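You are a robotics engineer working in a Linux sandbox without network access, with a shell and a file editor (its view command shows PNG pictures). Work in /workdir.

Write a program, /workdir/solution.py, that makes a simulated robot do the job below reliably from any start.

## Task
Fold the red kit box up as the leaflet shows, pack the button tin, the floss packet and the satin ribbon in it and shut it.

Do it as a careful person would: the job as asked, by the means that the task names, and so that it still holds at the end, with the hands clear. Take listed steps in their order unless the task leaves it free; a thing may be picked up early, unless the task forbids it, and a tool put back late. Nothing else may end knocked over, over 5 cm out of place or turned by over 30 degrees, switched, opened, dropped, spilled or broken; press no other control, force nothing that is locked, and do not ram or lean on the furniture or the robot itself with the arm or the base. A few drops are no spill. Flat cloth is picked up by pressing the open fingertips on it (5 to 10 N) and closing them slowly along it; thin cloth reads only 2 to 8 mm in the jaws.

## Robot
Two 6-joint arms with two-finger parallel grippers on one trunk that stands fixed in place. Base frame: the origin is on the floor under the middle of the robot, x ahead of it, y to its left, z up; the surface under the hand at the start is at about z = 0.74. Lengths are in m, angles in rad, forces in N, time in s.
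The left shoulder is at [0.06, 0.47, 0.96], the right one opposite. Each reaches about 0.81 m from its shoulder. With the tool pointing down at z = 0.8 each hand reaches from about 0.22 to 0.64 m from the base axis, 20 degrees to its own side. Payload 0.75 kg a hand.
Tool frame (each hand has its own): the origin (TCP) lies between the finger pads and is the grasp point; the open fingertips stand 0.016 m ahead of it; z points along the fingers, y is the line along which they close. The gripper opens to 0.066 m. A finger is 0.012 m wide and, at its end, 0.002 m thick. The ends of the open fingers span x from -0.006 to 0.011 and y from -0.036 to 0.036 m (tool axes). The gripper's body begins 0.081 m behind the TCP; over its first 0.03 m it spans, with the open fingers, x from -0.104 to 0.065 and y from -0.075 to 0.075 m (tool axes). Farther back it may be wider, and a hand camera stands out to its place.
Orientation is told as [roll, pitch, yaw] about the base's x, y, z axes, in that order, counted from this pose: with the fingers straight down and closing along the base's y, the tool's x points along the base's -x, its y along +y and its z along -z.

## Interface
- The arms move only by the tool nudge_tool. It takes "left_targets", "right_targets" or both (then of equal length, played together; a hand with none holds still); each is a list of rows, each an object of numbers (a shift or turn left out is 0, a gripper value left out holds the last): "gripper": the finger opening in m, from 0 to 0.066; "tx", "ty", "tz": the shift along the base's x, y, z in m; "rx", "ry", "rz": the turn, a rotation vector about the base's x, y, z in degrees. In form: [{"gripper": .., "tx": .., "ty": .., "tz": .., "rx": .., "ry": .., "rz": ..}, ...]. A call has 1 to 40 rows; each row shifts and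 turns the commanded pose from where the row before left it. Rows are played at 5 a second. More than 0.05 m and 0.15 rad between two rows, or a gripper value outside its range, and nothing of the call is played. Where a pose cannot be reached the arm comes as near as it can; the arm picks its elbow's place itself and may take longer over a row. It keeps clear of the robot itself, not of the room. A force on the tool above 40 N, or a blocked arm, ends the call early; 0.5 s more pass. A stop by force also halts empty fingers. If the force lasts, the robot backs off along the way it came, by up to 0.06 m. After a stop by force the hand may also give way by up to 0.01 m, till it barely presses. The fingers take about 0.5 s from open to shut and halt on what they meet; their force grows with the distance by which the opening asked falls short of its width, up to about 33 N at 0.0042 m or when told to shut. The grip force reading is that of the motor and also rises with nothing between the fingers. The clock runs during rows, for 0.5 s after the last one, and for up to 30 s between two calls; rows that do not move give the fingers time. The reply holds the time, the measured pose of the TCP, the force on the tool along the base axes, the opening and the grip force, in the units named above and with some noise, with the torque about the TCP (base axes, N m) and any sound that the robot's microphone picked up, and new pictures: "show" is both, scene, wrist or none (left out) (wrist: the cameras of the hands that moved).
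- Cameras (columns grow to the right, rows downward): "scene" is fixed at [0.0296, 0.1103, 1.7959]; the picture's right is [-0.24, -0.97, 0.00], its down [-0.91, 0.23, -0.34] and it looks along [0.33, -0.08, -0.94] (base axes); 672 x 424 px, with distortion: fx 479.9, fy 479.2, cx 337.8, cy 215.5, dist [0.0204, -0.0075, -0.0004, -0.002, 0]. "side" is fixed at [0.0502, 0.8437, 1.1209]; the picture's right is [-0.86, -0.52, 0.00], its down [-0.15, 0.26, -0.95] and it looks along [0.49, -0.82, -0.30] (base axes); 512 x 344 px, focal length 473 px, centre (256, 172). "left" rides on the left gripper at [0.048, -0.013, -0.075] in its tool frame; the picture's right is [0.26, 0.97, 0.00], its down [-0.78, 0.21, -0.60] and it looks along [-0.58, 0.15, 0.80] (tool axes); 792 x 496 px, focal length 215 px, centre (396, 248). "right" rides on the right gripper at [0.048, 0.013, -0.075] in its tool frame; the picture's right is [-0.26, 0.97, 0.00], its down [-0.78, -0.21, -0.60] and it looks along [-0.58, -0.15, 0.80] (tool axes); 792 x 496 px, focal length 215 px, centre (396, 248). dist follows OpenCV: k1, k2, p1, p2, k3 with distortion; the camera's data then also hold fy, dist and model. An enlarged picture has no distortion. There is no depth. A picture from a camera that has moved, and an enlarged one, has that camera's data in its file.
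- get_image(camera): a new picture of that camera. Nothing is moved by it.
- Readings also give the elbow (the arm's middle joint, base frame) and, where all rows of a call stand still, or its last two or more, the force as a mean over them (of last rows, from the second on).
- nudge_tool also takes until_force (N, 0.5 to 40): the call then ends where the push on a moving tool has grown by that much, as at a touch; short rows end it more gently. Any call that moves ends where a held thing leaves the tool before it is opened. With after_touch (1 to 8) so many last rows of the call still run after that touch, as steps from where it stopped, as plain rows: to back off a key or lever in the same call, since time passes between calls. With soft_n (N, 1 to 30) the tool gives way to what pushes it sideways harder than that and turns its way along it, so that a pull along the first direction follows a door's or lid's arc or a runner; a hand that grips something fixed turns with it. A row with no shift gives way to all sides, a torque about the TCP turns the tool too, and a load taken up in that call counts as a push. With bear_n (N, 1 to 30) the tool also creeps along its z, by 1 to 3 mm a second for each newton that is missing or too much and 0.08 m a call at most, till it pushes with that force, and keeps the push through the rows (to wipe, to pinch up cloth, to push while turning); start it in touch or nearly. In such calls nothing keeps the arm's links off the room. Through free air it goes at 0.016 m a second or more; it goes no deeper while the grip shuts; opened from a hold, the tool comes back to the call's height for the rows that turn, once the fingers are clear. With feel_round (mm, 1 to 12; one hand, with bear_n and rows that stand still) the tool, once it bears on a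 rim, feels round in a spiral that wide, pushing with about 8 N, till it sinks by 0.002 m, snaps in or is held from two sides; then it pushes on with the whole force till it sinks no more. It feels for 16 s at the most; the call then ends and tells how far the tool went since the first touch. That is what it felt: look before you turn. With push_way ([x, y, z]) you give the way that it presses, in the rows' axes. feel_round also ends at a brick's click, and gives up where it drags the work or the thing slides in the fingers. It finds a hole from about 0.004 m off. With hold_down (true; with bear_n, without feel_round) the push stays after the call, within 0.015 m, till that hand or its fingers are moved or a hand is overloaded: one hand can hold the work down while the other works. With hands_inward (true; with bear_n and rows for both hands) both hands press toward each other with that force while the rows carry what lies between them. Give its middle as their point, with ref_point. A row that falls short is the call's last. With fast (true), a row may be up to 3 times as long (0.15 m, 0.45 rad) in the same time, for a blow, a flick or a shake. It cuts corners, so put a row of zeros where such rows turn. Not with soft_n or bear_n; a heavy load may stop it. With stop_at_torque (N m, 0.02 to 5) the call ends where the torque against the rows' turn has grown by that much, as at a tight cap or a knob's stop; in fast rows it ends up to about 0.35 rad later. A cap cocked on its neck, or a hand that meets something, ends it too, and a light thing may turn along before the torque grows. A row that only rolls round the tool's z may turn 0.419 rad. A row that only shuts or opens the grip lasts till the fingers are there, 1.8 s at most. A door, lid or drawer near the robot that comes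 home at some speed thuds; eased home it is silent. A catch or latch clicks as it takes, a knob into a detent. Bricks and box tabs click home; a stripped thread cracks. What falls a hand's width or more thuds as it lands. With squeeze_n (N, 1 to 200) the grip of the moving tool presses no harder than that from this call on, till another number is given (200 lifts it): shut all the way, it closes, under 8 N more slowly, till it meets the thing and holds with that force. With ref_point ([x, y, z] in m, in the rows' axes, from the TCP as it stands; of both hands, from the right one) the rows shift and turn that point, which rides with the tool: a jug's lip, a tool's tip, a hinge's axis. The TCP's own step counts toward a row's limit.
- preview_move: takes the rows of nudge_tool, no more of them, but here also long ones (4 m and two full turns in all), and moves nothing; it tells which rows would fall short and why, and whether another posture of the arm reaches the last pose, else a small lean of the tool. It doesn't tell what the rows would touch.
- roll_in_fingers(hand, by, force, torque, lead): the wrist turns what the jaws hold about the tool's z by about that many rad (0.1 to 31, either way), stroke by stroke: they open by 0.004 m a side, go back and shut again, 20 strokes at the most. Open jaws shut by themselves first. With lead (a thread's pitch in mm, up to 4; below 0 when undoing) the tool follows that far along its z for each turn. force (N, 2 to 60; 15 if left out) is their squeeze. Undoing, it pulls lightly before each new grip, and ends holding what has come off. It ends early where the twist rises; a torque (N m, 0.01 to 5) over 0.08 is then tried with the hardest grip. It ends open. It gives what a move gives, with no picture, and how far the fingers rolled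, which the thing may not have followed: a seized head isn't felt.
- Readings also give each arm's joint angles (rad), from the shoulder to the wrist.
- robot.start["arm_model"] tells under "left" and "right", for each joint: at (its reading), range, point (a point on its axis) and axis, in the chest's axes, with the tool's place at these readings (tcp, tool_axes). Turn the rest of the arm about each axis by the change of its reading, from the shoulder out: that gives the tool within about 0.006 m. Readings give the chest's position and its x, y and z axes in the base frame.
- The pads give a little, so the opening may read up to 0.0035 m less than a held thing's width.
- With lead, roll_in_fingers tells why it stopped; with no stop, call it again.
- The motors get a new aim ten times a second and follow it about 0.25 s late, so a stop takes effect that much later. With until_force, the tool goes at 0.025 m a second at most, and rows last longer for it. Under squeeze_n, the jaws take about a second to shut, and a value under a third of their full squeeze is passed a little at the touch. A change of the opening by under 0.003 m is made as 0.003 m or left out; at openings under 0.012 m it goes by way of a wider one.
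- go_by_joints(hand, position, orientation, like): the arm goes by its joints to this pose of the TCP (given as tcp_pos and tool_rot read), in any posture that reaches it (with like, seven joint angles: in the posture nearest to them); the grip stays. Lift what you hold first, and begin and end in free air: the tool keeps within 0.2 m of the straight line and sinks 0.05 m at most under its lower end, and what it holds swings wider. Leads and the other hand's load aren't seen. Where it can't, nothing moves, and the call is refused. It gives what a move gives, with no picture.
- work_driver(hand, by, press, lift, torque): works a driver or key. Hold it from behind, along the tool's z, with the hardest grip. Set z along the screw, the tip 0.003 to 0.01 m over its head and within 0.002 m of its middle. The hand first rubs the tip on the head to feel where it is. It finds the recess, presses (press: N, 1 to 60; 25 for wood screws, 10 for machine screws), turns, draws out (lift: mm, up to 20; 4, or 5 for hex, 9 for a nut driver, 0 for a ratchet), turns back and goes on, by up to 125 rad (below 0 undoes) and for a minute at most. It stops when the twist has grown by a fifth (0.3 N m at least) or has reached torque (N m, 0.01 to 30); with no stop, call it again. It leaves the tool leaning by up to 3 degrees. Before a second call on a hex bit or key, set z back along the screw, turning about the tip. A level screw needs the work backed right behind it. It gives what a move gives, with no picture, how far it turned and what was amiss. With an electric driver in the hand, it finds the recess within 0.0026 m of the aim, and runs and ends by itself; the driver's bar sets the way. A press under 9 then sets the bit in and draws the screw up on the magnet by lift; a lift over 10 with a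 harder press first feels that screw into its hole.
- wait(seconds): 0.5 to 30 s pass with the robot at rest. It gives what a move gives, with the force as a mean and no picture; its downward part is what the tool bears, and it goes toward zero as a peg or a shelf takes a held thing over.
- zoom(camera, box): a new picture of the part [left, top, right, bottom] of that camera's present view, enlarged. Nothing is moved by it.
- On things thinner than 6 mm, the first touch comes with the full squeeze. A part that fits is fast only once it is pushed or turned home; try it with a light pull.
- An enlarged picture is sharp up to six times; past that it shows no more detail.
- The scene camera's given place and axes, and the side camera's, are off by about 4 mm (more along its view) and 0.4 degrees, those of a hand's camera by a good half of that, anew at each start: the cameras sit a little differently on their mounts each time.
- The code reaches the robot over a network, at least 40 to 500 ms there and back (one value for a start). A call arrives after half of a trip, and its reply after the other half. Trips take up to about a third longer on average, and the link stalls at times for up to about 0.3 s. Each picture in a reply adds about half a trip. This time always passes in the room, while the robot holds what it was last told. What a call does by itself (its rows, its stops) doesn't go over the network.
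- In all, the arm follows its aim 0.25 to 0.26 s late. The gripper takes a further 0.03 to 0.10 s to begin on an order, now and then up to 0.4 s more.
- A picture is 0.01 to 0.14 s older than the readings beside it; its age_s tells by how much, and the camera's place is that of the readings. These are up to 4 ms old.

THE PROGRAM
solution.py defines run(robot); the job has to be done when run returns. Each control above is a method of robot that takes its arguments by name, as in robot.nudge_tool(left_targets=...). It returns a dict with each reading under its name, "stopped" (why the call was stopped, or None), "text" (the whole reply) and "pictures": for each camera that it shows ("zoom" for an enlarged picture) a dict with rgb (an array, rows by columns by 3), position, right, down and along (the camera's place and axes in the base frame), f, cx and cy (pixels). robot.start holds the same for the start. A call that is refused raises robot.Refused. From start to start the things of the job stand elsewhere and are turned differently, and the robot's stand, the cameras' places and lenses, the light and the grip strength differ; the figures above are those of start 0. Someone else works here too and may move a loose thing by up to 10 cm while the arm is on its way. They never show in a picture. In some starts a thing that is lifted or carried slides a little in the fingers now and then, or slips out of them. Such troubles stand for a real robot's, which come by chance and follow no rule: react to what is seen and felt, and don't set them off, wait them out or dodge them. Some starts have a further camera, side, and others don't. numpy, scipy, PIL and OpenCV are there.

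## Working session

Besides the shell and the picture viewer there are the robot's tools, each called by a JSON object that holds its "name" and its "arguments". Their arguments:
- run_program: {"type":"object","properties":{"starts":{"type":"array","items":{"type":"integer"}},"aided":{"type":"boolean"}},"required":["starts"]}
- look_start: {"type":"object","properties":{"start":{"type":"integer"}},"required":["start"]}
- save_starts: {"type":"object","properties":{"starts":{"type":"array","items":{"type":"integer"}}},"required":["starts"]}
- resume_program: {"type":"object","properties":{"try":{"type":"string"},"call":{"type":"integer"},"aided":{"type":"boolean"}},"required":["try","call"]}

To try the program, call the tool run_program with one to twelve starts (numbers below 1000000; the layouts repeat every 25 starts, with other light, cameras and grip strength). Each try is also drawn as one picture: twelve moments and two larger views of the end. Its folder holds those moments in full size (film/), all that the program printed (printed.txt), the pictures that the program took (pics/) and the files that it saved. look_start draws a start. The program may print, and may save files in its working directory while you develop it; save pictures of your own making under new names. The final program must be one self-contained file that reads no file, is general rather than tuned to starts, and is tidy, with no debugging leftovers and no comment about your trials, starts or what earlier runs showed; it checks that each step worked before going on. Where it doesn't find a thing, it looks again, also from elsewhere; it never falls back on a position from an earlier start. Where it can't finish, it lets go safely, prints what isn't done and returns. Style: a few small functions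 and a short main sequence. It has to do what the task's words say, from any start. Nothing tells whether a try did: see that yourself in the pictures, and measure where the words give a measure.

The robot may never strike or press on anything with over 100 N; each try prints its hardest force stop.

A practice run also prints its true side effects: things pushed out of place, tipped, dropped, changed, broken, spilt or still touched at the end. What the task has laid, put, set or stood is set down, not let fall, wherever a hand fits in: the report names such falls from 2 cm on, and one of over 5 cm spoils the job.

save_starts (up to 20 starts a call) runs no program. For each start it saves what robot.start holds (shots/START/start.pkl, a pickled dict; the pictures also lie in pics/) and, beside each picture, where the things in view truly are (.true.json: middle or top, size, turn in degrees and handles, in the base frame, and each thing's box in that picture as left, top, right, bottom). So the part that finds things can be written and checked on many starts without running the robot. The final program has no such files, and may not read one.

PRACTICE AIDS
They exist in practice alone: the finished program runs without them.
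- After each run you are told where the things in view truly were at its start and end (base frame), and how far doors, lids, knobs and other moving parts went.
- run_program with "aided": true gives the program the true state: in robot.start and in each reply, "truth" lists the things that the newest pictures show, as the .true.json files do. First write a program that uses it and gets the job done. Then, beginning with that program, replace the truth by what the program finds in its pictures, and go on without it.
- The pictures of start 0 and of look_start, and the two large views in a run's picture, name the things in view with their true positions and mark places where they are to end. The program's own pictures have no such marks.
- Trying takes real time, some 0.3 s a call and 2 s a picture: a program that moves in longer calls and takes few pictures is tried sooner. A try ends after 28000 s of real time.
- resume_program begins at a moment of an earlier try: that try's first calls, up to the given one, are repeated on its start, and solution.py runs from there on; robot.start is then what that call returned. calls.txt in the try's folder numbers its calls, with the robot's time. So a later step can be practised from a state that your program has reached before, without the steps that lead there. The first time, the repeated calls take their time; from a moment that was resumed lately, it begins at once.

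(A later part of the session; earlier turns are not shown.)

{"name": "run_program", "arguments": {"starts": [16,37,38,39,40,42,43,44,45,46,75,77], "aided": true}}

```text
start 16: the program ran to its end; ended at 1312 s after 500 calls; force stops 0; side effects: none; picture: runs/064_start16/film.png
truly, at the start (base frame, m): red kit box middle [0.371, 0.048, 0.741], turned 153.0 degrees; button tin middle [0.407, 0.315, 0.749], turned -29.0 degrees; red kit box inside top [0.37, 0.047, 0.742], turned 153.0 degrees; floss packet middle [0.259, 0.29, 0.749], turned -83.0 degrees; satin ribbon middle [0.542, -0.339, 0.749], turned -10.0 degrees; red kit box back wall middle [0.321, -0.051, 0.741], turned to -0.0 degrees (shut 90.0, open 0.0); red kit box left back ear middle [0.417, -0.098, 0.741], turned to 0.0 degrees (shut 90.0, open 0.0); red kit box lid middle [0.273, -0.146, 0.741], turned to 0.0 degrees (shut 90.0, open 0.0); red kit box right front ear middle [0.325, 0.196, 0.741], turned to -0.0 degrees (shut 90.0, open 0.0); red kit box left side middle [0.466, 0.0, 0.741], turned to -0.0 degrees (shut 90.0, open 0.0); red kit box left lid wing middle [0.359, -0.194, 0.741], turned to 0.0 degrees (shut 90.0, open 0.0); red kit box right back ear middle [0.226, -0.002, 0.741], turned to 0.0 degrees (shut 90.0, open 0.0); red kit box inner wall middle [0.445, 0.198, 0.741], turned to -0.0 degrees (shut 90.0, open 0.0); red kit box wall top middle [0.433, 0.173, 0.741], turned to -0.0 degrees (shut 90.0, open 0.0); red kit box front wall middle [0.42, 0.147, 0.741], turned to -0.0 degrees (shut 90.0, open 0.0); red kit box right lid wing middle [0.184, -0.106, 0.741], turned to 0.0 degrees (shut 90.0, open 0.0)
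truly, at the end (base frame, m): red kit box middle [0.402, 0.009, 0.741], turned -179.0 degrees; button tin middle [0.428, 0.04, 0.751], turned -89.0 degrees; red kit box inside top [0.402, 0.008, 0.742], turned -179.0 degrees; floss packet middle [0.375, 0.031, 0.751], turned -89.0 degrees; satin ribbon middle [0.422, -0.03, 0.751], turned -98.0 degrees; red kit box wall top middle [0.401, 0.092, 0.793], turned to 96.6 degrees (shut 90.0, open 0.0); red kit box right front ear middle [0.349, 0.091, 0.767], turned to 89.6 degrees (shut 90.0, open 0.0)
truly, parts that move: red kit box back wall turns from 90 (shut) to 0 (open) degrees: -0 at the start, -0.8 to 90.6 on the way, 88.1 at the end; red kit box left back ear turns from 90 (shut) to 0 (open) degrees: 0 at the start, -10.1 to 166 on the way, 93.1 at the end; red kit box lid turns from 90 (shut) to 0 (open) degrees: 0 at the start, -1 to 93.9 on the way, 93.9 at the end; red kit box right front ear turns from 90 (shut) to 0 (open) degrees: -0 at the start, -23.2 to 133 on the way, 89.6 at the end; red kit box left side turns from 90 (shut) to 0 (open) degrees: -0 at the start, -0 to 142.7 on the way, 89.8 at the end; red kit box left lid wing turns from 90 (shut) to 0 (open) degrees: 0 at the start, 0 to 150.2 on the way, 88.8 at the end; red kit box right back ear turns from 90 (shut) to 0 (open) degrees: 0 at the start, -23.2 to 164 on the way, 93.5 at the end; red kit box inner wall turns from 90 (shut) to 0 (open) degrees: -0 at the start, -0.1 to 91.7 on the way, 82.5 at the end

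start 37: the program ran to its end; ended at 1203 s after 404 calls; force stops 0; side effects: none; picture: runs/064_start37/film.png
truly, at the start (base frame, m): red kit box middle [0.461, 0.124, 0.741], turned 153.0 degrees; button tin middle [0.398, 0.37, 0.749], turned -70.0 degrees; red kit box inside top [0.461, 0.123, 0.742], turned 153.0 degrees; floss packet middle [0.619, 0.379, 0.749], turned 32.0 degrees; satin ribbon middle [0.612, -0.4, 0.749], turned 134.0 degrees; red kit box right lid wing middle [0.274, -0.029, 0.741], turned to 0.0 degrees (shut 90.0, open 0.0); red kit box lid middle [0.363, -0.07, 0.741], turned to 0.0 degrees (shut 90.0, open 0.0); red kit box lid flap middle [0.317, -0.162, 0.741], turned to 0.0 degrees (shut 90.0, open 0.0); red kit box right side middle [0.366, 0.172, 0.741], turned to -0.0 degrees (shut 90.0, open 0.0); red kit box right front ear middle [0.416, 0.272, 0.741], turned to -0.0 degrees (shut 90.0, open 0.0); red kit box right back ear middle [0.317, 0.074, 0.741], turned to 0.0 degrees (shut 90.0, open 0.0); red kit box back wall middle [0.412, 0.025, 0.741], turned to -0.0 degrees (shut 90.0, open 0.0); red kit box front wall middle [0.511, 0.223, 0.741], turned to -0.0 degrees (shut 90.0, open 0.0); red kit box left lid wing middle [0.449, -0.118, 0.741], turned to 0.0 degrees (shut 90.0, open 0.0); red kit box wall top middle [0.524, 0.248, 0.741], turned to -0.0 degrees (shut 90.0, open 0.0); red kit box inner wall middle [0.537, 0.273, 0.741], turned to -0.0 degrees (shut 90.0, open 0.0)
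truly, at the end (base frame, m): red kit box middle [0.406, 0.006, 0.741], turned -178.0 degrees; button tin middle [0.431, 0.037, 0.751], turned -89.0 degrees; red kit box inside top [0.406, 0.005, 0.742], turned -178.0 degrees; floss packet middle [0.374, 0.027, 0.751], turned 92.0 degrees; satin ribbon middle [0.423, -0.036, 0.751], turned 46.0 degrees; corner post middle [0.37, -0.85, 0.793], turned -90.0 degrees; red kit box wall top middle [0.403, 0.088, 0.793], turned to 93.7 degrees (shut 90.0, open 0.0); red kit box right front ear middle [0.352, 0.087, 0.767], turned to 89.6 degrees (shut 90.0, open 0.0)
truly, parts that move: red kit box right lid wing turns from 90 (shut) to 0 (open) degrees: 0 at the start, 0 to 157 on the way, 93.3 at the end; red kit box lid turns from 90 (shut) to 0 (open) degrees: 0 at the start, -1 to 92.7 on the way, 92.7 at the end; red kit box lid flap turns from 90 (shut) to 0 (open) degrees: 0 at the start, 0 to 119.6 on the way, 87.3 at the end; red kit box right side turns from 90 (shut) to 0 (open) degrees: -0 at the start, -0 to 148.7 on the way, 90.1 at the end; red kit box right front ear turns from 90 (shut) to 0 (open) degrees: -0 at the start, -27.1 to 134.3 on the way, 89.6 at the end; red kit box right back ear turns from 90 (shut) to 0 (open) degrees: 0 at the start, -27.1 to 164 on the way, 97.2 at the end; red kit box back wall turns from 90 (shut) to 0 (open) degrees: -0 at the start, -0.3 to 90.6 on the way, 88.6 at the end; red kit box front wall turns from 90 (shut) to 0 (open) degrees: -0 at the start, -0 to 90.5 on the way, 89.5 at the end

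start 38: the program ran to its end; ended at 1188 s after 431 calls; force stops 0; side effects: none; picture: runs/064_start38/film.png
truly, at the start (base frame, m): red kit box middle [0.419, 0.085, 0.741], turned 150.0 degrees; button tin middle [0.398, 0.322, 0.749], turned 107.0 degrees; red kit box inside top [0.418, 0.084, 0.742], turned 150.0 degrees; floss packet middle [0.551, 0.312, 0.749], turned -172.0 degrees; satin ribbon middle [0.589, -0.263, 0.749], turned 164.0 degrees; red kit box right lid wing middle [0.222, -0.056, 0.741], turned to 0.0 degrees (shut 90.0, open 0.0); red kit box lid middle [0.309, -0.103, 0.741], turned to -0.0 degrees (shut 90.0, open 0.0); red kit box right back ear middle [0.271, 0.044, 0.741], turned to 0.0 degrees (shut 90.0, open 0.0); red kit box back wall middle [0.363, -0.01, 0.741], turned to -0.0 degrees (shut 90.0, open 0.0); red kit box right front ear middle [0.383, 0.235, 0.741], turned to -0.0 degrees (shut 90.0, open 0.0); red kit box lid flap middle [0.257, -0.192, 0.741], turned to 0.0 degrees (shut 90.0, open 0.0); red kit box left lid wing middle [0.392, -0.155, 0.741], turned to 0.0 degrees (shut 90.0, open 0.0); red kit box right side middle [0.326, 0.139, 0.741], turned to -0.0 degrees (shut 90.0, open 0.0); red kit box left back ear middle [0.455, -0.063, 0.741], turned to 0.0 degrees (shut 90.0, open 0.0); red kit box wall top middle [0.489, 0.205, 0.741], turned to -0.0 degrees (shut 90.0, open 0.0); red kit box inner wall middle [0.503, 0.23, 0.741], turned to -0.0 degrees (shut 90.0, open 0.0)
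truly, at the end (base frame, m): red kit box middle [0.398, 0.008, 0.741], turned -179.0 degrees; button tin middle [0.426, 0.038, 0.751], turned 91.0 degrees; red kit box inside top [0.398, 0.007, 0.742], turned -179.0 degrees; floss packet middle [0.368, 0.03, 0.751], turned -90.0 degrees; satin ribbon middle [0.413, -0.034, 0.751], turned -106.0 degrees; corner post middle [0.37, -0.85, 0.793], turned -90.0 degrees; red kit box wall top middle [0.397, 0.091, 0.793], turned to 90.8 degrees (shut 90.0, open 0.0); red kit box right front ear middle [0.345, 0.09, 0.767], turned to 89.6 degrees (shut 90.0, open 0.0)
truly, parts that move: red kit box right lid wing turns from 90 (shut) to 0 (open) degrees: 0 at the start, 0 to 159.3 on the way, 94.8 at the end; red kit box lid turns from 90 (shut) to 0 (open) degrees: -0 at the start, -1.1 to 92.1 on the way, 92.1 at the end; red kit box right back ear turns from 90 (shut) to 0 (open) degrees: 0 at the start, -27.7 to 163.2 on the way, 96.5 at the end; red kit box back wall turns from 90 (shut) to 0 (open) degrees: -0 at the start, -0.2 to 90.6 on the way, 88.5 at the end; red kit box right front ear turns from 90 (shut) to 0 (open) degrees: -0 at the start, -27.7 to 132.5 on the way, 89.6 at the end; red kit box lid flap turns from 90 (shut) to 0 (open) degrees: 0 at the start, 0 to 124.5 on the way, 87.9 at the end; red kit box left lid wing turns from 90 (shut) to 0 (open) degrees: 0 at the start, 0 to 155.1 on the way, 92 at the end; red kit box right side turns from 90 (shut) to 0 (open) degrees: -0 at the start, -0 to 149.9 on the way, 89.9 at the end

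start 39: the program ran to its end; ended at 1186 s after 440 calls; force stops 0; side effects: none; picture: runs/064_start39/film.png
truly, at the start (base frame, m): red kit box middle [0.433, 0.017, 0.741], turned 172.0 degrees; button tin middle [0.565, 0.427, 0.749], turned -8.0 degrees; red kit box inside top [0.432, 0.016, 0.742], turned 172.0 degrees; floss packet middle [0.479, 0.328, 0.749], turned -71.0 degrees; satin ribbon middle [0.589, -0.296, 0.749], turned 14.0 degrees; red kit box right back ear middle [0.312, -0.078, 0.741], turned to 0.0 degrees (shut 90.0, open 0.0); red kit box right side middle [0.326, 0.031, 0.741], turned to -0.0 degrees (shut 90.0, open 0.0); red kit box back wall middle [0.418, -0.093, 0.741], turned to -0.0 degrees (shut 90.0, open 0.0); red kit box right lid wing middle [0.306, -0.189, 0.741], turned to 0.0 degrees (shut 90.0, open 0.0); red kit box inner wall middle [0.455, 0.183, 0.741], turned to -0.0 degrees (shut 90.0, open 0.0); red kit box lid middle [0.404, -0.199, 0.741], turned to 0.0 degrees (shut 90.0, open 0.0); red kit box right front ear middle [0.341, 0.142, 0.741], turned to -0.0 degrees (shut 90.0, open 0.0); red kit box wall top middle [0.451, 0.155, 0.741], turned to -0.0 degrees (shut 90.0, open 0.0); red kit box front wall middle [0.447, 0.127, 0.741], turned to -0.0 degrees (shut 90.0, open 0.0); red kit box left back ear middle [0.524, -0.106, 0.741], turned to 0.0 degrees (shut 90.0, open 0.0); red kit box left side middle [0.539, 0.003, 0.741], turned to -0.0 degrees (shut 90.0, open 0.0)
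truly, at the end (base frame, m): red kit box middle [0.392, -0.013, 0.741], turned -180.0 degrees; button tin middle [0.417, 0.02, 0.751], turned -90.0 degrees; red kit box inside top [0.392, -0.014, 0.742], turned -180.0 degrees; floss packet middle [0.358, 0.009, 0.751], turned -90.0 degrees; satin ribbon middle [0.408, -0.054, 0.751], turned -75.0 degrees; corner post middle [0.42, -0.8, 0.793], turned -90.0 degrees; red kit box right back ear middle [0.339, -0.092, 0.767], turned to 96.4 degrees (shut 90.0, open 0.0); red kit box back wall middle [0.392, -0.098, 0.767], turned to 88.4 degrees (shut 90.0, open 0.0)
truly, parts that move: red kit box right back ear turns from 90 (shut) to 0 (open) degrees: 0 at the start, -27.7 to 164.2 on the way, 96.4 at the end; red kit box right side turns from 90 (shut) to 0 (open) degrees: -0 at the start, -0 to 149.2 on the way, 89.6 at the end; red kit box back wall turns from 90 (shut) to 0 (open) degrees: -0 at the start, -0.3 to 90.6 on the way, 88.4 at the end; red kit box right lid wing turns from 90 (shut) to 0 (open) degrees: 0 at the start, 0 to 160.8 on the way, 95.6 at the end; red kit box inner wall turns from 90 (shut) to 0 (open) degrees: -0 at the start, -0.1 to 98.9 on the way, 85 at the end; red kit box lid turns from 90 (shut) to 0 (open) degrees: 0 at the start, -1.1 to 92.7 on the way, 92.7 at the end; red kit box right front ear turns from 90 (shut) to 0 (open) degrees: -0 at the start, -27.7 to 130.9 on the way, 89.6 at the end; red kit box wall top turns from 90 (shut) to 0 (open) degrees: -0 at the start, -0 to 110.5 on the way, 94.2 at the end

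start 40: the program ran to its end; ended at 1232 s after 434 calls; force stops 0; side effects: none; picture: runs/064_start40/film.png
truly, at the start (base frame, m): red kit box middle [0.41, 0.099, 0.741], turned -172.0 degrees; button tin middle [0.605, 0.384, 0.749], turned 83.0 degrees; red kit box inside top [0.41, 0.098, 0.742], turned -172.0 degrees; floss packet middle [0.398, 0.372, 0.749], turned -11.0 degrees; satin ribbon middle [0.328, -0.308, 0.749], turned 33.0 degrees; red kit box inner wall middle [0.386, 0.264, 0.741], turned to -0.0 degrees (shut 90.0, open 0.0); red kit box wall top middle [0.39, 0.237, 0.741], turned to -0.0 degrees (shut 90.0, open 0.0); red kit box front wall middle [0.394, 0.208, 0.741], turned to -0.0 degrees (shut 90.0, open 0.0); red kit box left front ear middle [0.5, 0.225, 0.741], turned to -0.0 degrees (shut 90.0, open 0.0); red kit box right front ear middle [0.289, 0.194, 0.741], turned to -0.0 degrees (shut 90.0, open 0.0); red kit box right back ear middle [0.32, -0.025, 0.741], turned to 0.0 degrees (shut 90.0, open 0.0); red kit box left side middle [0.516, 0.114, 0.741], turned to -0.0 degrees (shut 90.0, open 0.0); red kit box right side middle [0.304, 0.083, 0.741], turned to -0.0 degrees (shut 90.0, open 0.0); red kit box right lid wing middle [0.345, -0.134, 0.741], turned to 0.0 degrees (shut 90.0, open 0.0); red kit box back wall middle [0.426, -0.011, 0.741], turned to -0.0 degrees (shut 90.0, open 0.0); red kit box lid middle [0.442, -0.117, 0.741], turned to 0.0 degrees (shut 90.0, open 0.0)
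truly, at the end (base frame, m): red kit box middle [0.398, 0.004, 0.741], turned -178.0 degrees; button tin middle [0.426, 0.034, 0.751], turned 92.0 degrees; red kit box inside top [0.398, 0.002, 0.742], turned -178.0 degrees; floss packet middle [0.367, 0.023, 0.751], turned -89.0 degrees; satin ribbon middle [0.418, -0.041, 0.751], turned -56.0 degrees; corner post middle [0.37, -0.85, 0.793], turned -90.0 degrees
truly, parts that move: red kit box inner wall turns from 90 (shut) to 0 (open) degrees: -0 at the start, -0.1 to 124.3 on the way, 88.6 at the end; red kit box wall top turns from 90 (shut) to 0 (open) degrees: -0 at the start, -0 to 91.9 on the way, 90.6 at the end; red kit box front wall turns from 90 (shut) to 0 (open) degrees: -0 at the start, -0 to 90.5 on the way, 89.5 at the end; red kit box left front ear turns from 90 (shut) to 0 (open) degrees: -0 at the start, -10 to 133.5 on the way, 89.6 at the end; red kit box right front ear turns from 90 (shut) to 0 (open) degrees: -0 at the start, -24.8 to 131.2 on the way, 89.6 at the end; red kit box right back ear turns from 90 (shut) to 0 (open) degrees: 0 at the start, -24.7 to 164.5 on the way, 96.5 at the end; red kit box left side turns from 90 (shut) to 0 (open) degrees: -0 at the start, -0 to 142.6 on the way, 89.3 at the end; red kit box right side turns from 90 (shut) to 0 (open) degrees: -0 at the start, -0 to 147.9 on the way, 89.3 at the end

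start 42: the program ran to its end; ended at 1068 s after 404 calls; force stops 0; side effects: none; picture: runs/064_start42/film.png
truly, at the start (base frame, m): red kit box middle [0.482, 0.033, 0.741], turned 172.0 degrees; button tin middle [0.321, 0.326, 0.749], turned 33.0 degrees; red kit box inside top [0.482, 0.032, 0.742], turned 172.0 degrees; floss packet middle [0.513, 0.321, 0.749], turned -11.0 degrees; satin ribbon middle [0.508, -0.368, 0.749], turned -139.0 degrees; red kit box right back ear middle [0.361, -0.06, 0.741], turned to 0.0 degrees (shut 90.0, open 0.0); red kit box right lid wing middle [0.353, -0.172, 0.741], turned to 0.0 degrees (shut 90.0, open 0.0); red kit box back wall middle [0.466, -0.077, 0.741], turned to -0.0 degrees (shut 90.0, open 0.0); red kit box right side middle [0.376, 0.049, 0.741], turned to -0.0 degrees (shut 90.0, open 0.0); red kit box inner wall middle [0.507, 0.198, 0.741], turned to -0.0 degrees (shut 90.0, open 0.0); red kit box lid middle [0.451, -0.182, 0.741], turned to 0.0 degrees (shut 90.0, open 0.0); red kit box wall top middle [0.503, 0.171, 0.741], turned to -0.0 degrees (shut 90.0, open 0.0); red kit box right front ear middle [0.393, 0.159, 0.741], turned to -0.0 degrees (shut 90.0, open 0.0); red kit box front wall middle [0.499, 0.143, 0.741], turned to -0.0 degrees (shut 90.0, open 0.0); red kit box lid flap middle [0.436, -0.284, 0.741], turned to 0.0 degrees (shut 90.0, open 0.0); red kit box left back ear middle [0.572, -0.091, 0.741], turned to 0.0 degrees (shut 90.0, open 0.0)
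truly, at the end (base frame, m): red kit box middle [0.398, 0.006, 0.741], turned -179.0 degrees; button tin middle [0.427, 0.033, 0.751], turned 91.0 degrees; red kit box inside top [0.398, 0.005, 0.742], turned -179.0 degrees; floss packet middle [0.367, 0.025, 0.751], turned -90.0 degrees; satin ribbon middle [0.412, -0.037, 0.751], turned -49.0 degrees; corner post middle [0.37, -0.85, 0.793], turned -90.0 degrees; red kit box wall top middle [0.397, 0.088, 0.793], turned to 90.1 degrees (shut 90.0, open 0.0); red kit box right front ear middle [0.345, 0.087, 0.767], turned to 89.6 degrees (shut 90.0, open 0.0)
truly, parts that move: red kit box right back ear turns from 90 (shut) to 0 (open) degrees: 0 at the start, -22.6 to 163 on the way, 95.9 at the end; red kit box right lid wing turns from 90 (shut) to 0 (open) degrees: 0 at the start, 0 to 159.4 on the way, 94.7 at the end; red kit box back wall turns from 90 (shut) to 0 (open) degrees: -0 at the start, -0.5 to 90.6 on the way, 88.4 at the end; red kit box right side turns from 90 (shut) to 0 (open) degrees: -0 at the start, -0 to 147.2 on the way, 89.3 at the end; red kit box inner wall turns from 90 (shut) to 0 (open) degrees: -0 at the start, -0.1 to 124.4 on the way, 89.2 at the end; red kit box lid turns from 90 (shut) to 0 (open) degrees: 0 at the start, -1.1 to 91.5 on the way, 91.5 at the end; red kit box wall top turns from 90 (shut) to 0 (open) degrees: -0 at the start, -0.1 to 91.2 on the way, 90.1 at the end; red kit box right front ear turns from 90 (shut) to 0 (open) degrees: -0 at the start, -22.7 to 134.3 on the way, 89.6 at the end

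start 43: the program ran to its end; ended at 1287 s after 484 calls; force stops 0; side effects: none; picture: runs/064_start43/film.png
truly, at the start (base frame, m): red kit box middle [0.444, 0.177, 0.741], turned 165.0 degrees; button tin middle [0.318, 0.378, 0.749], turned -138.0 degrees; red kit box inside top [0.443, 0.175, 0.742], turned 165.0 degrees; floss packet middle [0.58, 0.488, 0.749], turned -18.0 degrees; satin ribbon middle [0.601, -0.208, 0.749], turned 63.0 degrees; red kit box right lid wing middle [0.293, -0.013, 0.741], turned to 0.0 degrees (shut 90.0, open 0.0); red kit box right back ear middle [0.313, 0.097, 0.741], turned to 0.0 degrees (shut 90.0, open 0.0); red kit box lid middle [0.389, -0.034, 0.741], turned to 0.0 degrees (shut 90.0, open 0.0); red kit box back wall middle [0.416, 0.07, 0.741], turned to -0.0 degrees (shut 90.0, open 0.0); red kit box lid flap middle [0.362, -0.133, 0.741], turned to 0.0 degrees (shut 90.0, open 0.0); red kit box right side middle [0.34, 0.204, 0.741], turned to -0.0 degrees (shut 90.0, open 0.0); red kit box left lid wing middle [0.482, -0.062, 0.741], turned to 0.0 degrees (shut 90.0, open 0.0); red kit box left back ear middle [0.519, 0.043, 0.741], turned to 0.0 degrees (shut 90.0, open 0.0); red kit box right front ear middle [0.369, 0.312, 0.741], turned to -0.0 degrees (shut 90.0, open 0.0); red kit box left side middle [0.547, 0.149, 0.741], turned to -0.0 degrees (shut 90.0, open 0.0); red kit box inner wall middle [0.486, 0.338, 0.741], turned to -0.0 degrees (shut 90.0, open 0.0)
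truly, at the end (base frame, m): red kit box middle [0.389, -0.002, 0.741], turned -180.0 degrees; button tin middle [0.417, 0.027, 0.751], turned -89.0 degrees; red kit box inside top [0.389, -0.004, 0.742], turned -180.0 degrees; floss packet middle [0.359, 0.02, 0.751], turned -90.0 degrees; satin ribbon middle [0.409, -0.046, 0.751], turned 122.0 degrees; corner post middle [0.37, -0.85, 0.793], turned -90.0 degrees; red kit box right back ear middle [0.336, -0.083, 0.767], turned to 93.5 degrees (shut 90.0, open 0.0)
truly, parts that move: red kit box right lid wing turns from 90 (shut) to 0 (open) degrees: 0 at the start, 0 to 157.6 on the way, 93.5 at the end; red kit box right back ear turns from 90 (shut) to 0 (open) degrees: 0 at the start, -26.2 to 164.9 on the way, 93.5 at the end; red kit box lid turns from 90 (shut) to 0 (open) degrees: 0 at the start, -1.1 to 93.5 on the way, 93.5 at the end; red kit box back wall turns from 90 (shut) to 0 (open) degrees: -0 at the start, -0.6 to 90.6 on the way, 88.1 at the end; red kit box lid flap turns from 90 (shut) to 0 (open) degrees: 0 at the start, 0 to 117.7 on the way, 86.4 at the end; red kit box right side turns from 90 (shut) to 0 (open) degrees: -0 at the start, -0 to 148.4 on the way, 89.5 at the end; red kit box left lid wing turns from 90 (shut) to 0 (open) degrees: 0 at the start, 0 to 151.4 on the way, 89.6 at the end; red kit box left back ear turns from 90 (shut) to 0 (open) degrees: 0 at the start, -10.4 to 165.2 on the way, 93.4 at the end

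start 44: the program ran to its end; ended at 1208 s after 413 calls; force stops 0; side effects: none; picture: runs/064_start44/film.png
truly, at the start (base frame, m): red kit box middle [0.396, 0.103, 0.741], turned -168.0 degrees; button tin middle [0.442, 0.468, 0.749], turned 171.0 degrees; red kit box inside top [0.397, 0.102, 0.742], turned -168.0 degrees; floss packet middle [0.669, 0.304, 0.749], turned -154.0 degrees; satin ribbon middle [0.461, -0.435, 0.749], turned -45.0 degrees; red kit box inner wall middle [0.362, 0.266, 0.741], turned to -0.0 degrees (shut 90.0, open 0.0); red kit box wall top middle [0.368, 0.239, 0.741], turned to -0.0 degrees (shut 90.0, open 0.0); red kit box left front ear middle [0.478, 0.234, 0.741], turned to -0.0 degrees (shut 90.0, open 0.0); red kit box right back ear middle [0.315, -0.027, 0.741], turned to 0.0 degrees (shut 90.0, open 0.0); red kit box front wall middle [0.374, 0.211, 0.741], turned to -0.0 degrees (shut 90.0, open 0.0); red kit box right lid wing middle [0.346, -0.134, 0.741], turned to 0.0 degrees (shut 90.0, open 0.0); red kit box back wall middle [0.419, -0.005, 0.741], turned to -0.0 degrees (shut 90.0, open 0.0); red kit box right side middle [0.292, 0.081, 0.741], turned to -0.0 degrees (shut 90.0, open 0.0); red kit box lid middle [0.441, -0.11, 0.741], turned to 0.0 degrees (shut 90.0, open 0.0); red kit box right front ear middle [0.269, 0.19, 0.741], turned to -0.0 degrees (shut 90.0, open 0.0); red kit box left side middle [0.501, 0.125, 0.741], turned to -0.0 degrees (shut 90.0, open 0.0)
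truly, at the end (base frame, m): red kit box middle [0.396, 0.008, 0.741], turned -179.0 degrees; button tin middle [0.427, 0.045, 0.751], turned 92.0 degrees; red kit box inside top [0.396, 0.007, 0.742], turned -179.0 degrees; floss packet middle [0.366, 0.025, 0.751], turned -89.0 degrees; satin ribbon middle [0.413, -0.037, 0.751], turned -133.0 degrees; corner post middle [0.37, -0.85, 0.793], turned -90.0 degrees; red kit box wall top middle [0.394, 0.09, 0.793], turned to 90.6 degrees (shut 90.0, open 0.0); red kit box right front ear middle [0.342, 0.089, 0.767], turned to 89.6 degrees (shut 90.0, open 0.0)
truly, parts that move: red kit box inner wall turns from 90 (shut) to 0 (open) degrees: -0 at the start, -0.1 to 125.8 on the way, 88.6 at the end; red kit box wall top turns from 90 (shut) to 0 (open) degrees: -0 at the start, -0.1 to 92.2 on the way, 90.6 at the end; red kit box left front ear turns from 90 (shut) to 0 (open) degrees: -0 at the start, -7.7 to 132.3 on the way, 89.6 at the end; red kit box right back ear turns from 90 (shut) to 0 (open) degrees: 0 at the start, -26.1 to 166.3 on the way, 96.8 at the end; red kit box front wall turns from 90 (shut) to 0 (open) degrees: -0 at the start, -0 to 90.5 on the way, 89.5 at the end; red kit box right lid wing turns from 90 (shut) to 0 (open) degrees: 0 at the start, 0 to 157.8 on the way, 93.8 at the end; red kit box back wall turns from 90 (shut) to 0 (open) degrees: -0 at the start, -0.1 to 90.6 on the way, 88.4 at the end; red kit box right side turns from 90 (shut) to 0 (open) degrees: -0 at the start, -0 to 148.4 on the way, 89.5 at the end

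start 45: the program ran to its end; ended at 1474 s after 470 calls; force stops 0; side effects: none; picture: runs/064_start45/film.png
truly, at the start (base frame, m): red kit box middle [0.449, 0.012, 0.741], turned -10.0 degrees; button tin middle [0.516, 0.443, 0.749], turned 37.0 degrees; red kit box inside top [0.449, 0.014, 0.742], turned -10.0 degrees; floss packet middle [0.701, 0.288, 0.749], turned 72.0 degrees; satin ribbon middle [0.43, -0.344, 0.749], turned 40.0 degrees; red kit box left lid wing middle [0.389, 0.247, 0.741], turned to 0.0 degrees (shut 90.0, open 0.0); red kit box left back ear middle [0.362, 0.139, 0.741], turned to 0.0 degrees (shut 90.0, open 0.0); red kit box lid middle [0.485, 0.227, 0.741], turned to 0.0 degrees (shut 90.0, open 0.0); red kit box back wall middle [0.468, 0.122, 0.741], turned to -0.0 degrees (shut 90.0, open 0.0); red kit box left front ear middle [0.326, -0.08, 0.741], turned to -0.0 degrees (shut 90.0, open 0.0); red kit box left side middle [0.344, 0.03, 0.741], turned to -0.0 degrees (shut 90.0, open 0.0); red kit box wall top middle [0.426, -0.125, 0.741], turned to -0.0 degrees (shut 90.0, open 0.0); red kit box front wall middle [0.431, -0.097, 0.741], turned to -0.0 degrees (shut 90.0, open 0.0); red kit box inner wall middle [0.422, -0.152, 0.741], turned to -0.0 degrees (shut 90.0, open 0.0); red kit box lid flap middle [0.503, 0.329, 0.741], turned to 0.0 degrees (shut 90.0, open 0.0); red kit box right lid wing middle [0.583, 0.215, 0.741], turned to 0.0 degrees (shut 90.0, open 0.0)
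truly, at the end (base frame, m): red kit box middle [0.397, -0.011, 0.741], turned -3.0 degrees; button tin middle [0.426, 0.019, 0.751], turned 88.0 degrees; red kit box inside top [0.397, -0.01, 0.742], turned -3.0 degrees; floss packet middle [0.373, 0.013, 0.751], turned 87.0 degrees; satin ribbon middle [0.411, -0.055, 0.751], turned 129.0 degrees; corner post middle [0.42, -0.8, 0.793], turned -90.0 degrees; red kit box wall top middle [0.393, -0.093, 0.793], turned to 94.2 degrees (shut 90.0, open 0.0); red kit box left front ear middle [0.341, -0.091, 0.767], turned to 89.6 degrees (shut 90.0, open 0.0)
truly, parts that move: red kit box left lid wing turns from 90 (shut) to 0 (open) degrees: 0 at the start, 0 to 158.9 on the way, 94.7 at the end; red kit box left back ear turns from 90 (shut) to 0 (open) degrees: 0 at the start, -25.7 to 165.8 on the way, 96 at the end; red kit box lid turns from 90 (shut) to 0 (open) degrees: 0 at the start, -1 to 92.8 on the way, 92.8 at the end; red kit box back wall turns from 90 (shut) to 0 (open) degrees: -0 at the start, -0.4 to 90.6 on the way, 88.3 at the end; red kit box left front ear turns from 90 (shut) to 0 (open) degrees: -0 at the start, -25.7 to 131.7 on the way, 89.6 at the end; red kit box left side turns from 90 (shut) to 0 (open) degrees: -0 at the start, -0 to 148.2 on the way, 90.2 at the end; red kit box wall top turns from 90 (shut) to 0 (open) degrees: -0 at the start, -0 to 108.3 on the way, 94.2 at the end; red kit box front wall turns from 90 (shut) to 0 (open) degrees: -0 at the start, -0 to 90.5 on the way, 89.5 at the end

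start 46: the program ran to its end; ended at 1163 s after 425 calls; force stops 0; side effects: none; picture: runs/064_start46/film.png
truly, at the start (base frame, m): red kit box middle [0.414, 0.131, 0.741], turned -176.0 degrees; button tin middle [0.502, 0.416, 0.749], turned -117.0 degrees; red kit box inside top [0.414, 0.13, 0.742], turned -176.0 degrees; floss packet middle [0.432, 0.32, 0.751], turned 22.0 degrees; satin ribbon middle [0.606, -0.411, 0.749], turned 109.0 degrees; red kit box inner wall middle [0.401, 0.298, 0.741], turned to -0.0 degrees (shut 90.0, open 0.0); red kit box wall top middle [0.404, 0.27, 0.741], turned to -0.0 degrees (shut 90.0, open 0.0); red kit box front wall middle [0.406, 0.242, 0.741], turned to -0.0 degrees (shut 90.0, open 0.0); red kit box left front ear middle [0.512, 0.251, 0.741], turned to -0.0 degrees (shut 90.0, open 0.0); red kit box right front ear middle [0.299, 0.234, 0.741], turned to -0.0 degrees (shut 90.0, open 0.0); red kit box left side middle [0.521, 0.139, 0.741], turned to 0.0 degrees (shut 90.0, open 0.0); red kit box right side middle [0.307, 0.123, 0.741], turned to -0.0 degrees (shut 90.0, open 0.0); red kit box right lid wing middle [0.333, -0.097, 0.741], turned to 0.0 degrees (shut 90.0, open 0.0); red kit box right back ear middle [0.316, 0.013, 0.741], turned to 0.0 degrees (shut 90.0, open 0.0); red kit box lid middle [0.431, -0.086, 0.741], turned to 0.0 degrees (shut 90.0, open 0.0); red kit box back wall middle [0.423, 0.021, 0.741], turned to -0.0 degrees (shut 90.0, open 0.0)
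truly, at the end (base frame, m): red kit box middle [0.397, 0.005, 0.741], turned -178.0 degrees; button tin middle [0.423, 0.035, 0.751], turned -88.0 degrees; red kit box inside top [0.397, 0.003, 0.742], turned -178.0 degrees; floss packet middle [0.364, 0.024, 0.751], turned -89.0 degrees; satin ribbon middle [0.416, -0.036, 0.751], turned 20.0 degrees; corner post middle [0.37, -0.85, 0.793], turned -90.0 degrees; red kit box wall top middle [0.394, 0.087, 0.793], turned to 91.3 degrees (shut 90.0, open 0.0)
truly, parts that move: red kit box inner wall turns from 90 (shut) to 0 (open) degrees: -0 at the start, -0.1 to 128.7 on the way, 88 at the end; red kit box wall top turns from 90 (shut) to 0 (open) degrees: -0 at the start, -0.1 to 92.8 on the way, 91.3 at the end; red kit box front wall turns from 90 (shut) to 0 (open) degrees: -0 at the start, -0 to 90.5 on the way, 89.5 at the end; red kit box left front ear turns from 90 (shut) to 0 (open) degrees: -0 at the start, -10 to 132.4 on the way, 89.6 at the end; red kit box right front ear turns from 90 (shut) to 0 (open) degrees: -0 at the start, -20.7 to 133.1 on the way, 89.6 at the end; red kit box left side turns from 90 (shut) to 0 (open) degrees: 0 at the start, 0 to 142.6 on the way, 89.4 at the end; red kit box right side turns from 90 (shut) to 0 (open) degrees: -0 at the start, -0 to 146.5 on the way, 89.4 at the end; red kit box right lid wing turns from 90 (shut) to 0 (open) degrees: 0 at the start, 0 to 157.5 on the way, 93.5 at the end

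start 75: the program ran to its end; ended at 1123 s after 397 calls; force stops 0; side effects: none; picture: runs/064_start75/film.png
truly, at the start (base frame, m): red kit box middle [0.405, 0.036, 0.741], turned 175.0 degrees; button tin middle [0.358, 0.318, 0.749], turned 24.0 degrees; red kit box inside top [0.405, 0.035, 0.742], turned 175.0 degrees; floss packet middle [0.544, 0.387, 0.749], turned -134.0 degrees; satin ribbon middle [0.414, -0.467, 0.749], turned -1.0 degrees; red kit box right back ear middle [0.289, -0.064, 0.741], turned to 0.0 degrees (shut 90.0, open 0.0); red kit box back wall middle [0.396, -0.074, 0.741], turned to -0.0 degrees (shut 90.0, open 0.0); red kit box right lid wing middle [0.288, -0.176, 0.741], turned to 0.0 degrees (shut 90.0, open 0.0); red kit box lid middle [0.386, -0.181, 0.741], turned to 0.0 degrees (shut 90.0, open 0.0); red kit box right side middle [0.299, 0.045, 0.741], turned to -0.0 degrees (shut 90.0, open 0.0); red kit box left back ear middle [0.502, -0.083, 0.741], turned to 0.0 degrees (shut 90.0, open 0.0); red kit box left lid wing middle [0.484, -0.193, 0.741], turned to 0.0 degrees (shut 90.0, open 0.0); red kit box inner wall middle [0.42, 0.202, 0.741], turned to -0.0 degrees (shut 90.0, open 0.0); red kit box left side middle [0.512, 0.027, 0.741], turned to -0.0 degrees (shut 90.0, open 0.0); red kit box lid flap middle [0.377, -0.283, 0.741], turned to 0.0 degrees (shut 90.0, open 0.0); red kit box wall top middle [0.417, 0.174, 0.741], turned to -0.0 degrees (shut 90.0, open 0.0)
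truly, at the end (base frame, m): red kit box middle [0.404, 0.003, 0.741], turned -178.0 degrees; button tin middle [0.432, 0.033, 0.751], turned 92.0 degrees; red kit box inside top [0.404, 0.001, 0.742], turned -178.0 degrees; floss packet middle [0.371, 0.023, 0.751], turned -88.0 degrees; satin ribbon middle [0.421, -0.04, 0.751], turned -90.0 degrees; red kit box wall top middle [0.401, 0.085, 0.793], turned to 94.2 degrees (shut 90.0, open 0.0); red kit box right front ear middle [0.349, 0.083, 0.767], turned to 89.6 degrees (shut 90.0, open 0.0)
truly, parts that move: red kit box right back ear turns from 90 (shut) to 0 (open) degrees: 0 at the start, -26 to 165.2 on the way, 97.9 at the end; red kit box back wall turns from 90 (shut) to 0 (open) degrees: -0 at the start, -0.3 to 90.6 on the way, 88.5 at the end; red kit box right lid wing turns from 90 (shut) to 0 (open) degrees: 0 at the start, 0 to 160.7 on the way, 95.5 at the end; red kit box lid turns from 90 (shut) to 0 (open) degrees: 0 at the start, -1 to 92.5 on the way, 92.5 at the end; red kit box right side turns from 90 (shut) to 0 (open) degrees: -0 at the start, -0 to 148.3 on the way, 89.6 at the end; red kit box left back ear turns from 90 (shut) to 0 (open) degrees: 0 at the start, -8.2 to 167.2 on the way, 97.9 at the end; red kit box left lid wing turns from 90 (shut) to 0 (open) degrees: 0 at the start, 0 to 149.4 on the way, 88.5 at the end; red kit box inner wall turns from 90 (shut) to 0 (open) degrees: -0 at the start, -0.1 to 100 on the way, 85 at the end

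start 77: the program ran to its end; ended at 1206 s after 400 calls; force stops 0; side effects: none; picture: runs/064_start77/film.png
truly, at the start (base frame, m): red kit box middle [0.369, 0.084, 0.741], turned 161.0 degrees; button tin middle [0.514, 0.343, 0.749], turned -37.0 degrees; red kit box inside top [0.369, 0.083, 0.742], turned 161.0 degrees; floss packet middle [0.376, 0.35, 0.749], turned -64.0 degrees; satin ribbon middle [0.601, -0.417, 0.749], turned -30.0 degrees; red kit box lid middle [0.298, -0.121, 0.741], turned to -0.0 degrees (shut 90.0, open 0.0); red kit box left lid wing middle [0.389, -0.157, 0.741], turned to 0.0 degrees (shut 90.0, open 0.0); red kit box back wall middle [0.333, -0.02, 0.741], turned to -0.0 degrees (shut 90.0, open 0.0); red kit box left back ear middle [0.434, -0.054, 0.741], turned to 0.0 degrees (shut 90.0, open 0.0); red kit box right lid wing middle [0.204, -0.093, 0.741], turned to 0.0 degrees (shut 90.0, open 0.0); red kit box lid flap middle [0.264, -0.218, 0.741], turned to 0.0 degrees (shut 90.0, open 0.0); red kit box right back ear middle [0.232, 0.016, 0.741], turned to 0.0 degrees (shut 90.0, open 0.0); red kit box left side middle [0.47, 0.049, 0.741], turned to -0.0 degrees (shut 90.0, open 0.0); red kit box right front ear middle [0.305, 0.225, 0.741], turned to -0.0 degrees (shut 90.0, open 0.0); red kit box wall top middle [0.415, 0.216, 0.741], turned to -0.0 degrees (shut 90.0, open 0.0); red kit box inner wall middle [0.424, 0.242, 0.741], turned to -0.0 degrees (shut 90.0, open 0.0)
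truly, at the end (base frame, m): red kit box middle [0.407, 0.001, 0.741], turned -180.0 degrees; button tin middle [0.434, 0.033, 0.751], turned -91.0 degrees; red kit box inside top [0.407, 0.0, 0.742], turned -180.0 degrees; floss packet middle [0.376, 0.022, 0.751], turned -90.0 degrees; satin ribbon middle [0.42, -0.042, 0.751], turned 58.0 degrees; corner post middle [0.37, -0.85, 0.793], turned -90.0 degrees; red kit box wall top middle [0.407, 0.084, 0.793], turned to 92.7 degrees (shut 90.0, open 0.0); red kit box right front ear middle [0.355, 0.084, 0.767], turned to 89.6 degrees (shut 90.0, open 0.0)
truly, parts that move: red kit box lid turns from 90 (shut) to 0 (open) degrees: -0 at the start, -1.1 to 93.2 on the way, 93.2 at the end; red kit box left lid wing turns from 90 (shut) to 0 (open) degrees: 0 at the start, 0 to 152.4 on the way, 90.4 at the end; red kit box back wall turns from 90 (shut) to 0 (open) degrees: -0 at the start, -0.2 to 90.6 on the way, 88.2 at the end; red kit box left back ear turns from 90 (shut) to 0 (open) degrees: 0 at the start, -9.6 to 164.4 on the way, 93.5 at the end; red kit box right lid wing turns from 90 (shut) to 0 (open) degrees: 0 at the start, 0 to 157.4 on the way, 93.6 at the end; red kit box lid flap turns from 90 (shut) to 0 (open) degrees: 0 at the start, 0 to 110.9 on the way, 86.7 at the end; red kit box right back ear turns from 90 (shut) to 0 (open) degrees: 0 at the start, -24.3 to 165.2 on the way, 93.6 at the end; red kit box left side turns from 90 (shut) to 0 (open) degrees: -0 at the start, -0 to 142.4 on the way, 89.5 at the end
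```

```bash
cd /workdir; python3 dev/b.py 064 | sed 's/{END.*//'; grep -h "^END\|GAVE" runs/064*/printed.txt | cut -c1-200
```

```text
##### 064_start16
cal#27: (9, (1.2)) side 1 (370,47,-26.9)  | near#96: . . . . . . . . 10/9 88/87 | far#121: 1/0 7/8 84/84 | ears#141: 0/-1 74/75 -10/-10 74/74 | hem#176: 2/0 1/0 2/2 23/21 80/76 | front#193: 1/0 22/19(e3) 50/49 | lock#226: clicks 89/90 | fear#237: -2/-1 98/99 | near_ear#257: -10/-10 100/98 | fwing#282: 8/9 88/89 | nwing#307: 1/0 9/10 95/94 | flap#393: -1/0 -1/-0 -1/0 -1/-0 0/-0 -1/0 -1/-0 -1/-0 -1/-0 {Trouble: the flap doesn't come up} -1/0 -1/-0 3/3 34/35 64/64 | back#424: 17/18 33/34 | tin#439: . . . . | floss#454: . . . . | ribbon#469: . . . . | shut#493: back 75/33 lid 102/94 | 
##### 064_start37
cal#27: (10, (2.0)) side 1 (458,127,-27.1)  | near#62: . -1/0 8/7 89/88 | far#87: -1/0 10/10 84/83 | ears#107: -2/-1 75/75 -12/-12 74/74 | hem#152: -0/0 -0/0 -1/0 1/1 26/24(e3) 76/73 | front#164: 6/0 46/46 | lock#197: clicks 89/90 | fear#208: -1/-1 100/100 | near_ear#228: -12/-12 97/98 | fwing#253: -1/0 9/11 91/90 | nwing#278: 14/14 94/94 | flap#295: -1/0 27/27 62/62 | back#326: 17/18 33/34 | tin#341: . . . . | floss#357: . . . . | ribbon#373: . . . . | shut#397: back 93/33 lid 86/93 | 
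##### 064_start38
cal#27: (9, (1.4)) side 1 (419,86,-30.7)  | near#88: . . . . -0/0 0/1 25/26 90/89 | far#113: -1/0 7/9 84/84 | ears#133: -2/-1 74/74 -14/-13 73/73 | hem#163: 2/0 2/1 25/23 76/73 | front#175: 7/0 46/46 | lock#210: {#188 !! stopped in row 5 (left hand): the held thing left the tool; the commanded pose is now the measured one pinch_hem<lock_fron} clicks 89/90 | fear#221: -2/-1 101/100 | near_ear#241: -14/-13 98/97 | fwing#266: 2/0 6/10 91/92 | nwing#301: 1/0 -1/0(e3) 6/6 24/24 95/95(e3) | flap#323: 2/0 4/2 31/30 61/61 | back#354: 0/0(e3) 17/18 34/34 | tin#369: . . . . | floss#385: . . . . | ribbon#400: . . . . | shut#424: back 95/34 lid 83/92 | 
##### 064_start39
cal#27: (10, (1.3)) side 1 (432,22,-7.0)  | near#70: . . . . 12/10 89/88 | far#101: 6/8 83/83 87/87 | ears#121: -6/-5 74/75 -13/-12 77/76 | hem#166: 5/0 0/0 0/0 0/0 3/2 24/22 75/72 | front#183: 4/0 22/20(e4) 48/48 | lock#216: clicks 88/90 | fear#227: -5/-4 98/99 | near_ear#247: -13/-12 98/98 | fwing#272: 1/0 8/10 91/91 | nwing#302: 2/0 5/5 33/33 96/96 | flap#324: 0/0(e3) 17/17 62/64(e3) | back#363: -0/0(e4) 17/18 33/34 | tin#379: . . . . | floss#394: . . . . | ribbon#409: . . . . | shut#433: back 95/33 lid 82/93 | 
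##### 064_start40
cal#27: (9, (0.9)) side 1 (414,96,8.0)  | near#87: #31:ribbon-none-search #33:ribbon-none-search #36:ribbon-none-search #39:ribbon-none-search . . . . . -1/0 7/7 89/88 | far#112: 8/8 85/84 | ears#132: -1/-1 75/76 -11/-11 74/74 | hem#177: 2/0 1/0 1/0 0/0 1/1 26/25 76/76 | front#194: 22/21 48/48 | lock#227: clicks 89/90 | fear#238: -1/-1 99/99 | near_ear#258: -11/-10 98/98 | fwing#283: 9/10 92/92 | nwing#308: 12/13 95/94 | flap#325: 26/26 63/63 | back#356: 17/18 33/34 | tin#372: . . . . | floss#388: . . . . | ribbon#403: . . . . | shut#427: back 93/34 lid 84/91 | 
##### 064_start42
cal#27: (9, (1.6)) side 1 (485,32,-8.9)  | near#69: . . . . -2/0(e3) 7/6 89/87 | far#94: -3/0 11/12 83/83(e3) | ears#114: -2/-1(e3) 75/76(e3) -9/-9(e3) 74/74 | hem#149: 1/0 -1/0 -1/0 9/10 74/74 | front#166: -1/0 18/18 44/47 | lock#199: clicks 88/90 | fear#210: -3/-1 100/99 | near_ear#230: -11/-9 98/97 | fwing#255: 2/0 10/10 91/92 | nwing#280: 2/0 13/14 95/95 | flap#297: 1/0 14/13 61/62 | back#328: 0/0(e3) 17/18(e3) 34/34(e4) | tin#343: . . . . | floss#358: . . . . | ribbon#373: . . . . | shut#397: back 95/34 lid 83/92 | 
##### 064_start43
cal#27: (9, (0.7)) side 1 (450,174,-14.9)  | near#95: . . . . . . 0/0 -0/0 0/0 7/7 89/88 | far#120: 8/9 85/84 | ears#148: -1/-1 74/74 -12/-11 73/72 | hem#208: 3/0 1/0 1/0 1/0 0/0 0/0 0/0 3/2 25/23 76/72 | front#225: 4/0 23/20(e4) 47/48(e3) | lock#260: {#238 !! stopped in row 2 (left hand): the held thing left the tool; the commanded pose is now the measured one pinch_hem<lock_fron} clicks 88/90 | fear#271: -1/-1 97/98 | near_ear#291: -11/-11 97/98 | fwing#316: -3/0 11/9 91/90 | nwing#346: -1/0 -0/0 8/8 94/94 | flap#368: -3/0 -1/0 7/8 61/61 | back#407: 16/18 33/34 | tin#422: . . . . | floss#438: . . . . | ribbon#453: . . . . | shut#477: back 95/34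 lid 84/94 | 
##### 064_start44
cal#27: (10, (1.4)) side 1 (399,95,11.6)  | near#59: 9/8 88/88 | far#84: 1/0 6/8 84/84 | ears#104: -2/-1 75/75 -13/-12 74/73 | hem#149: 4/0 0/0 -0/0 0/0 1/0 15/14 75/75 | front#166: -1/0 17/19 46/47 | lock#199: clicks 89/90 | fear#210: -1/-1 97/97 | near_ear#230: -12/-11 100/99 | fwing#255: -1/0 9/10 94/94 | nwing#280: 10/10 95/94 | flap#297: -2/0 13/14 62/61 | back#328: 17/18 33/34 | tin#343: . . . . | floss#367: . . . . . . | ribbon#382: . . . . | shut#406: back 96/33 lid 81/92 | 
##### 064_start45
cal#27: (10, (0.9)) side -1 (451,18,-8.9)  | near#51: 11/9 89/88 | far#76: 7/8 84/84 | ears#96: -1/-1 74/74 -11/-11 73/73 | hem#141: 5/0 0/0 0/0 0/0 3/2 26/24 77/73 | front#158: 4/0 23/20 48/48 | lock#191: clicks 89/90 | fear#202: -1/-1 98/98 | near_ear#222: -11/-11 99/99 | fwing#247: 10/10 90/91 | nwing#324: 1/0 1/0 3/0 1/0 3/0 1/0 2/1 {Trouble: the near wing doesn't come up} 1/1 18/19 96/95 | flap#346: -1/0 0/0 27/27 62/61 | back#377: 17/18 34/34 | tin#392: . . . . | floss#424: . . . . . . . . | ribbon#439: . . . . | shut#463: back 95/34 lid 83/93 | 
##### 064_start46
cal#27: (10, (1.4)) side 1 (418,128,4.0)  | near#69: . . . . 8/8 87/87 | far#94: 1/0 8/9 85/84 | ears#114: -1/-1 75/75 -9/-8 76/76 | hem#144: 5/0 1/0 11/10 76/76 | front#161: -1/0 17/18 47/47 | lock#194: clicks 89/90 | fear#205: 1/-1 98/98 | near_ear#225: -8/-8 97/97 | fwing#250: -3/0 11/10 90/89 | nwing#275: -2/0 9/10 95/94 | flap#292: 15/17 62/62 | back#323: 17/18 33/33 | tin#363: . . {#331 !! stopped in row 13 (left hand): the held thing left the tool; the commanded pose is now the measured one fly<carry_to<put} {Trouble: stopped in row 13 (left hand): the held thing left the tool; the commanded pose is now the measured one} #345:tin-none-close_in . . . . . | floss#378: . .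 . . | ribbon#394: . . . . | shut#418: back 95/33 lid 83/94 | 
##### 064_start75
cal#27: (10, (1.8)) side 1 (401,38,-4.7)  | near#51: 9/10 88/88 | far#76: 7/9 84/84 | ears#96: -1/-1 74/75 -13/-12 74/73 | hem#141: 2/0 1/0 1/0 1/0 2/2 28/26 75/73 | front#158: 4/0 21/20(e4) 47/48(e3) | lock#191: clicks 88/90 | fear#202: -0/-1 100/100 | near_ear#222: -12/-12 99/98 | fwing#247: 8/10 89/89 | nwing#272: -1/0 13/14 96/96 | flap#289: 15/14 61/61 | back#320: 18/19 34/34 | tin#335: . . . . | floss#351: . . . . | ribbon#366: . . . . | shut#390: back 93/34 lid 86/92 | 
##### 064_start77
cal#27: (10, (1.1)) side 1 (364,86,-18.8)  | near#57: #31:packet-none-search . -1/0 8/9 89/88 | far#82: -1/0 8/9 85/84 | ears#102: -1/-1 75/76 -11/-10 75/75 | hem#132: 3/0 1/0 10/10 76/76 | front#149: -1/0 19/20 45/46 | lock#182: clicks 89/90 | fear#193: -1/-1 99/98 | near_ear#213: -11/-10 100/98 | fwing#238: 1/0 10/10 91/91 | nwing#263: 7/8 94/94 | flap#280: 14/13 61/61 | back#311: 17/18 33/34 | tin#326: . . . . | floss#341: . . . . | ribbon#369: . . . . . . . | shut#393: back 93/33 lid 85/93 | 
END (402,8,0.6) front=90 rim=97 inner=179 back=33 lid=94 flap=86 fs=90 ffe=90 fbe=98 fw=89 ns=90 nfe=90 nbe=97 nw=94 t=1312
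END (402,9,1.3) front=90 rim=94 inner=179 back=33 lid=93 flap=87 fs=90 ffe=90 fbe=99 fw=90 ns=90 nfe=90 nbe=97 nw=93 t=1203
END (398,10,0.5) front=90 rim=91 inner=179 back=34 lid=92 flap=88 fs=90 ffe=90 fbe=99 fw=92 ns=90 nfe=90 nbe=96 nw=95 t=1188
END (391,-8,0.9) front=90 rim=94 inner=179 back=88 lid=93 flap=87 fs=90 ffe=90 fbe=99 fw=91 ns=90 nfe=90 nbe=96 nw=96 t=1186
END (401,1,1.3) front=90 rim=91 inner=179 back=34 lid=91 flap=88 fs=89 ffe=90 fbe=98 fw=92 ns=89 nfe=90 nbe=97 nw=94 t=1232
END (400,6,0.3) front=90 rim=90 inner=179 back=34 lid=92 flap=88 fs=89 ffe=90 fbe=98 fw=92 ns=89 nfe=90 nbe=96 nw=95 t=1068
END (395,-4,0.0) front=90 rim=94 inner=179 back=34 lid=94 flap=86 fs=90 ffe=90 fbe=98 fw=90 ns=90 nfe=90 nbe=94 nw=94 t=1287
END (399,0,1.1) front=90 rim=91 inner=179 back=33 lid=92 flap=88 fs=89 ffe=90 fbe=97 fw=93 ns=90 nfe=90 nbe=98 nw=94 t=1207
END (399,-6,-2.3) front=90 rim=94 inner=179 back=34 lid=93 flap=87 fs=90 ffe=90 fbe=97 fw=90 ns=90 nfe=90 nbe=98 nw=95 t=1473
END (400,2,1.6) front=90 rim=91 inner=179 back=33 lid=94 flap=86 fs=89 ffe=90 fbe=98 fw=88 ns=89 nfe=90 nbe=97 nw=94 t=1163
END (401,5,2.3) front=90 rim=94 inner=179 back=34 lid=92 flap=88 fs=90 ffe=90 fbe=99 fw=88 ns=90 nfe=90 nbe=98 nw=96 t=1123
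END (402,3,0.3) front=90 rim=93 inner=179 back=33 lid=93 flap=87 fs=90 ffe=90 fbe=97 fw=90 ns=90 nfe=90 nbe=98 nw=94 t=1205
```

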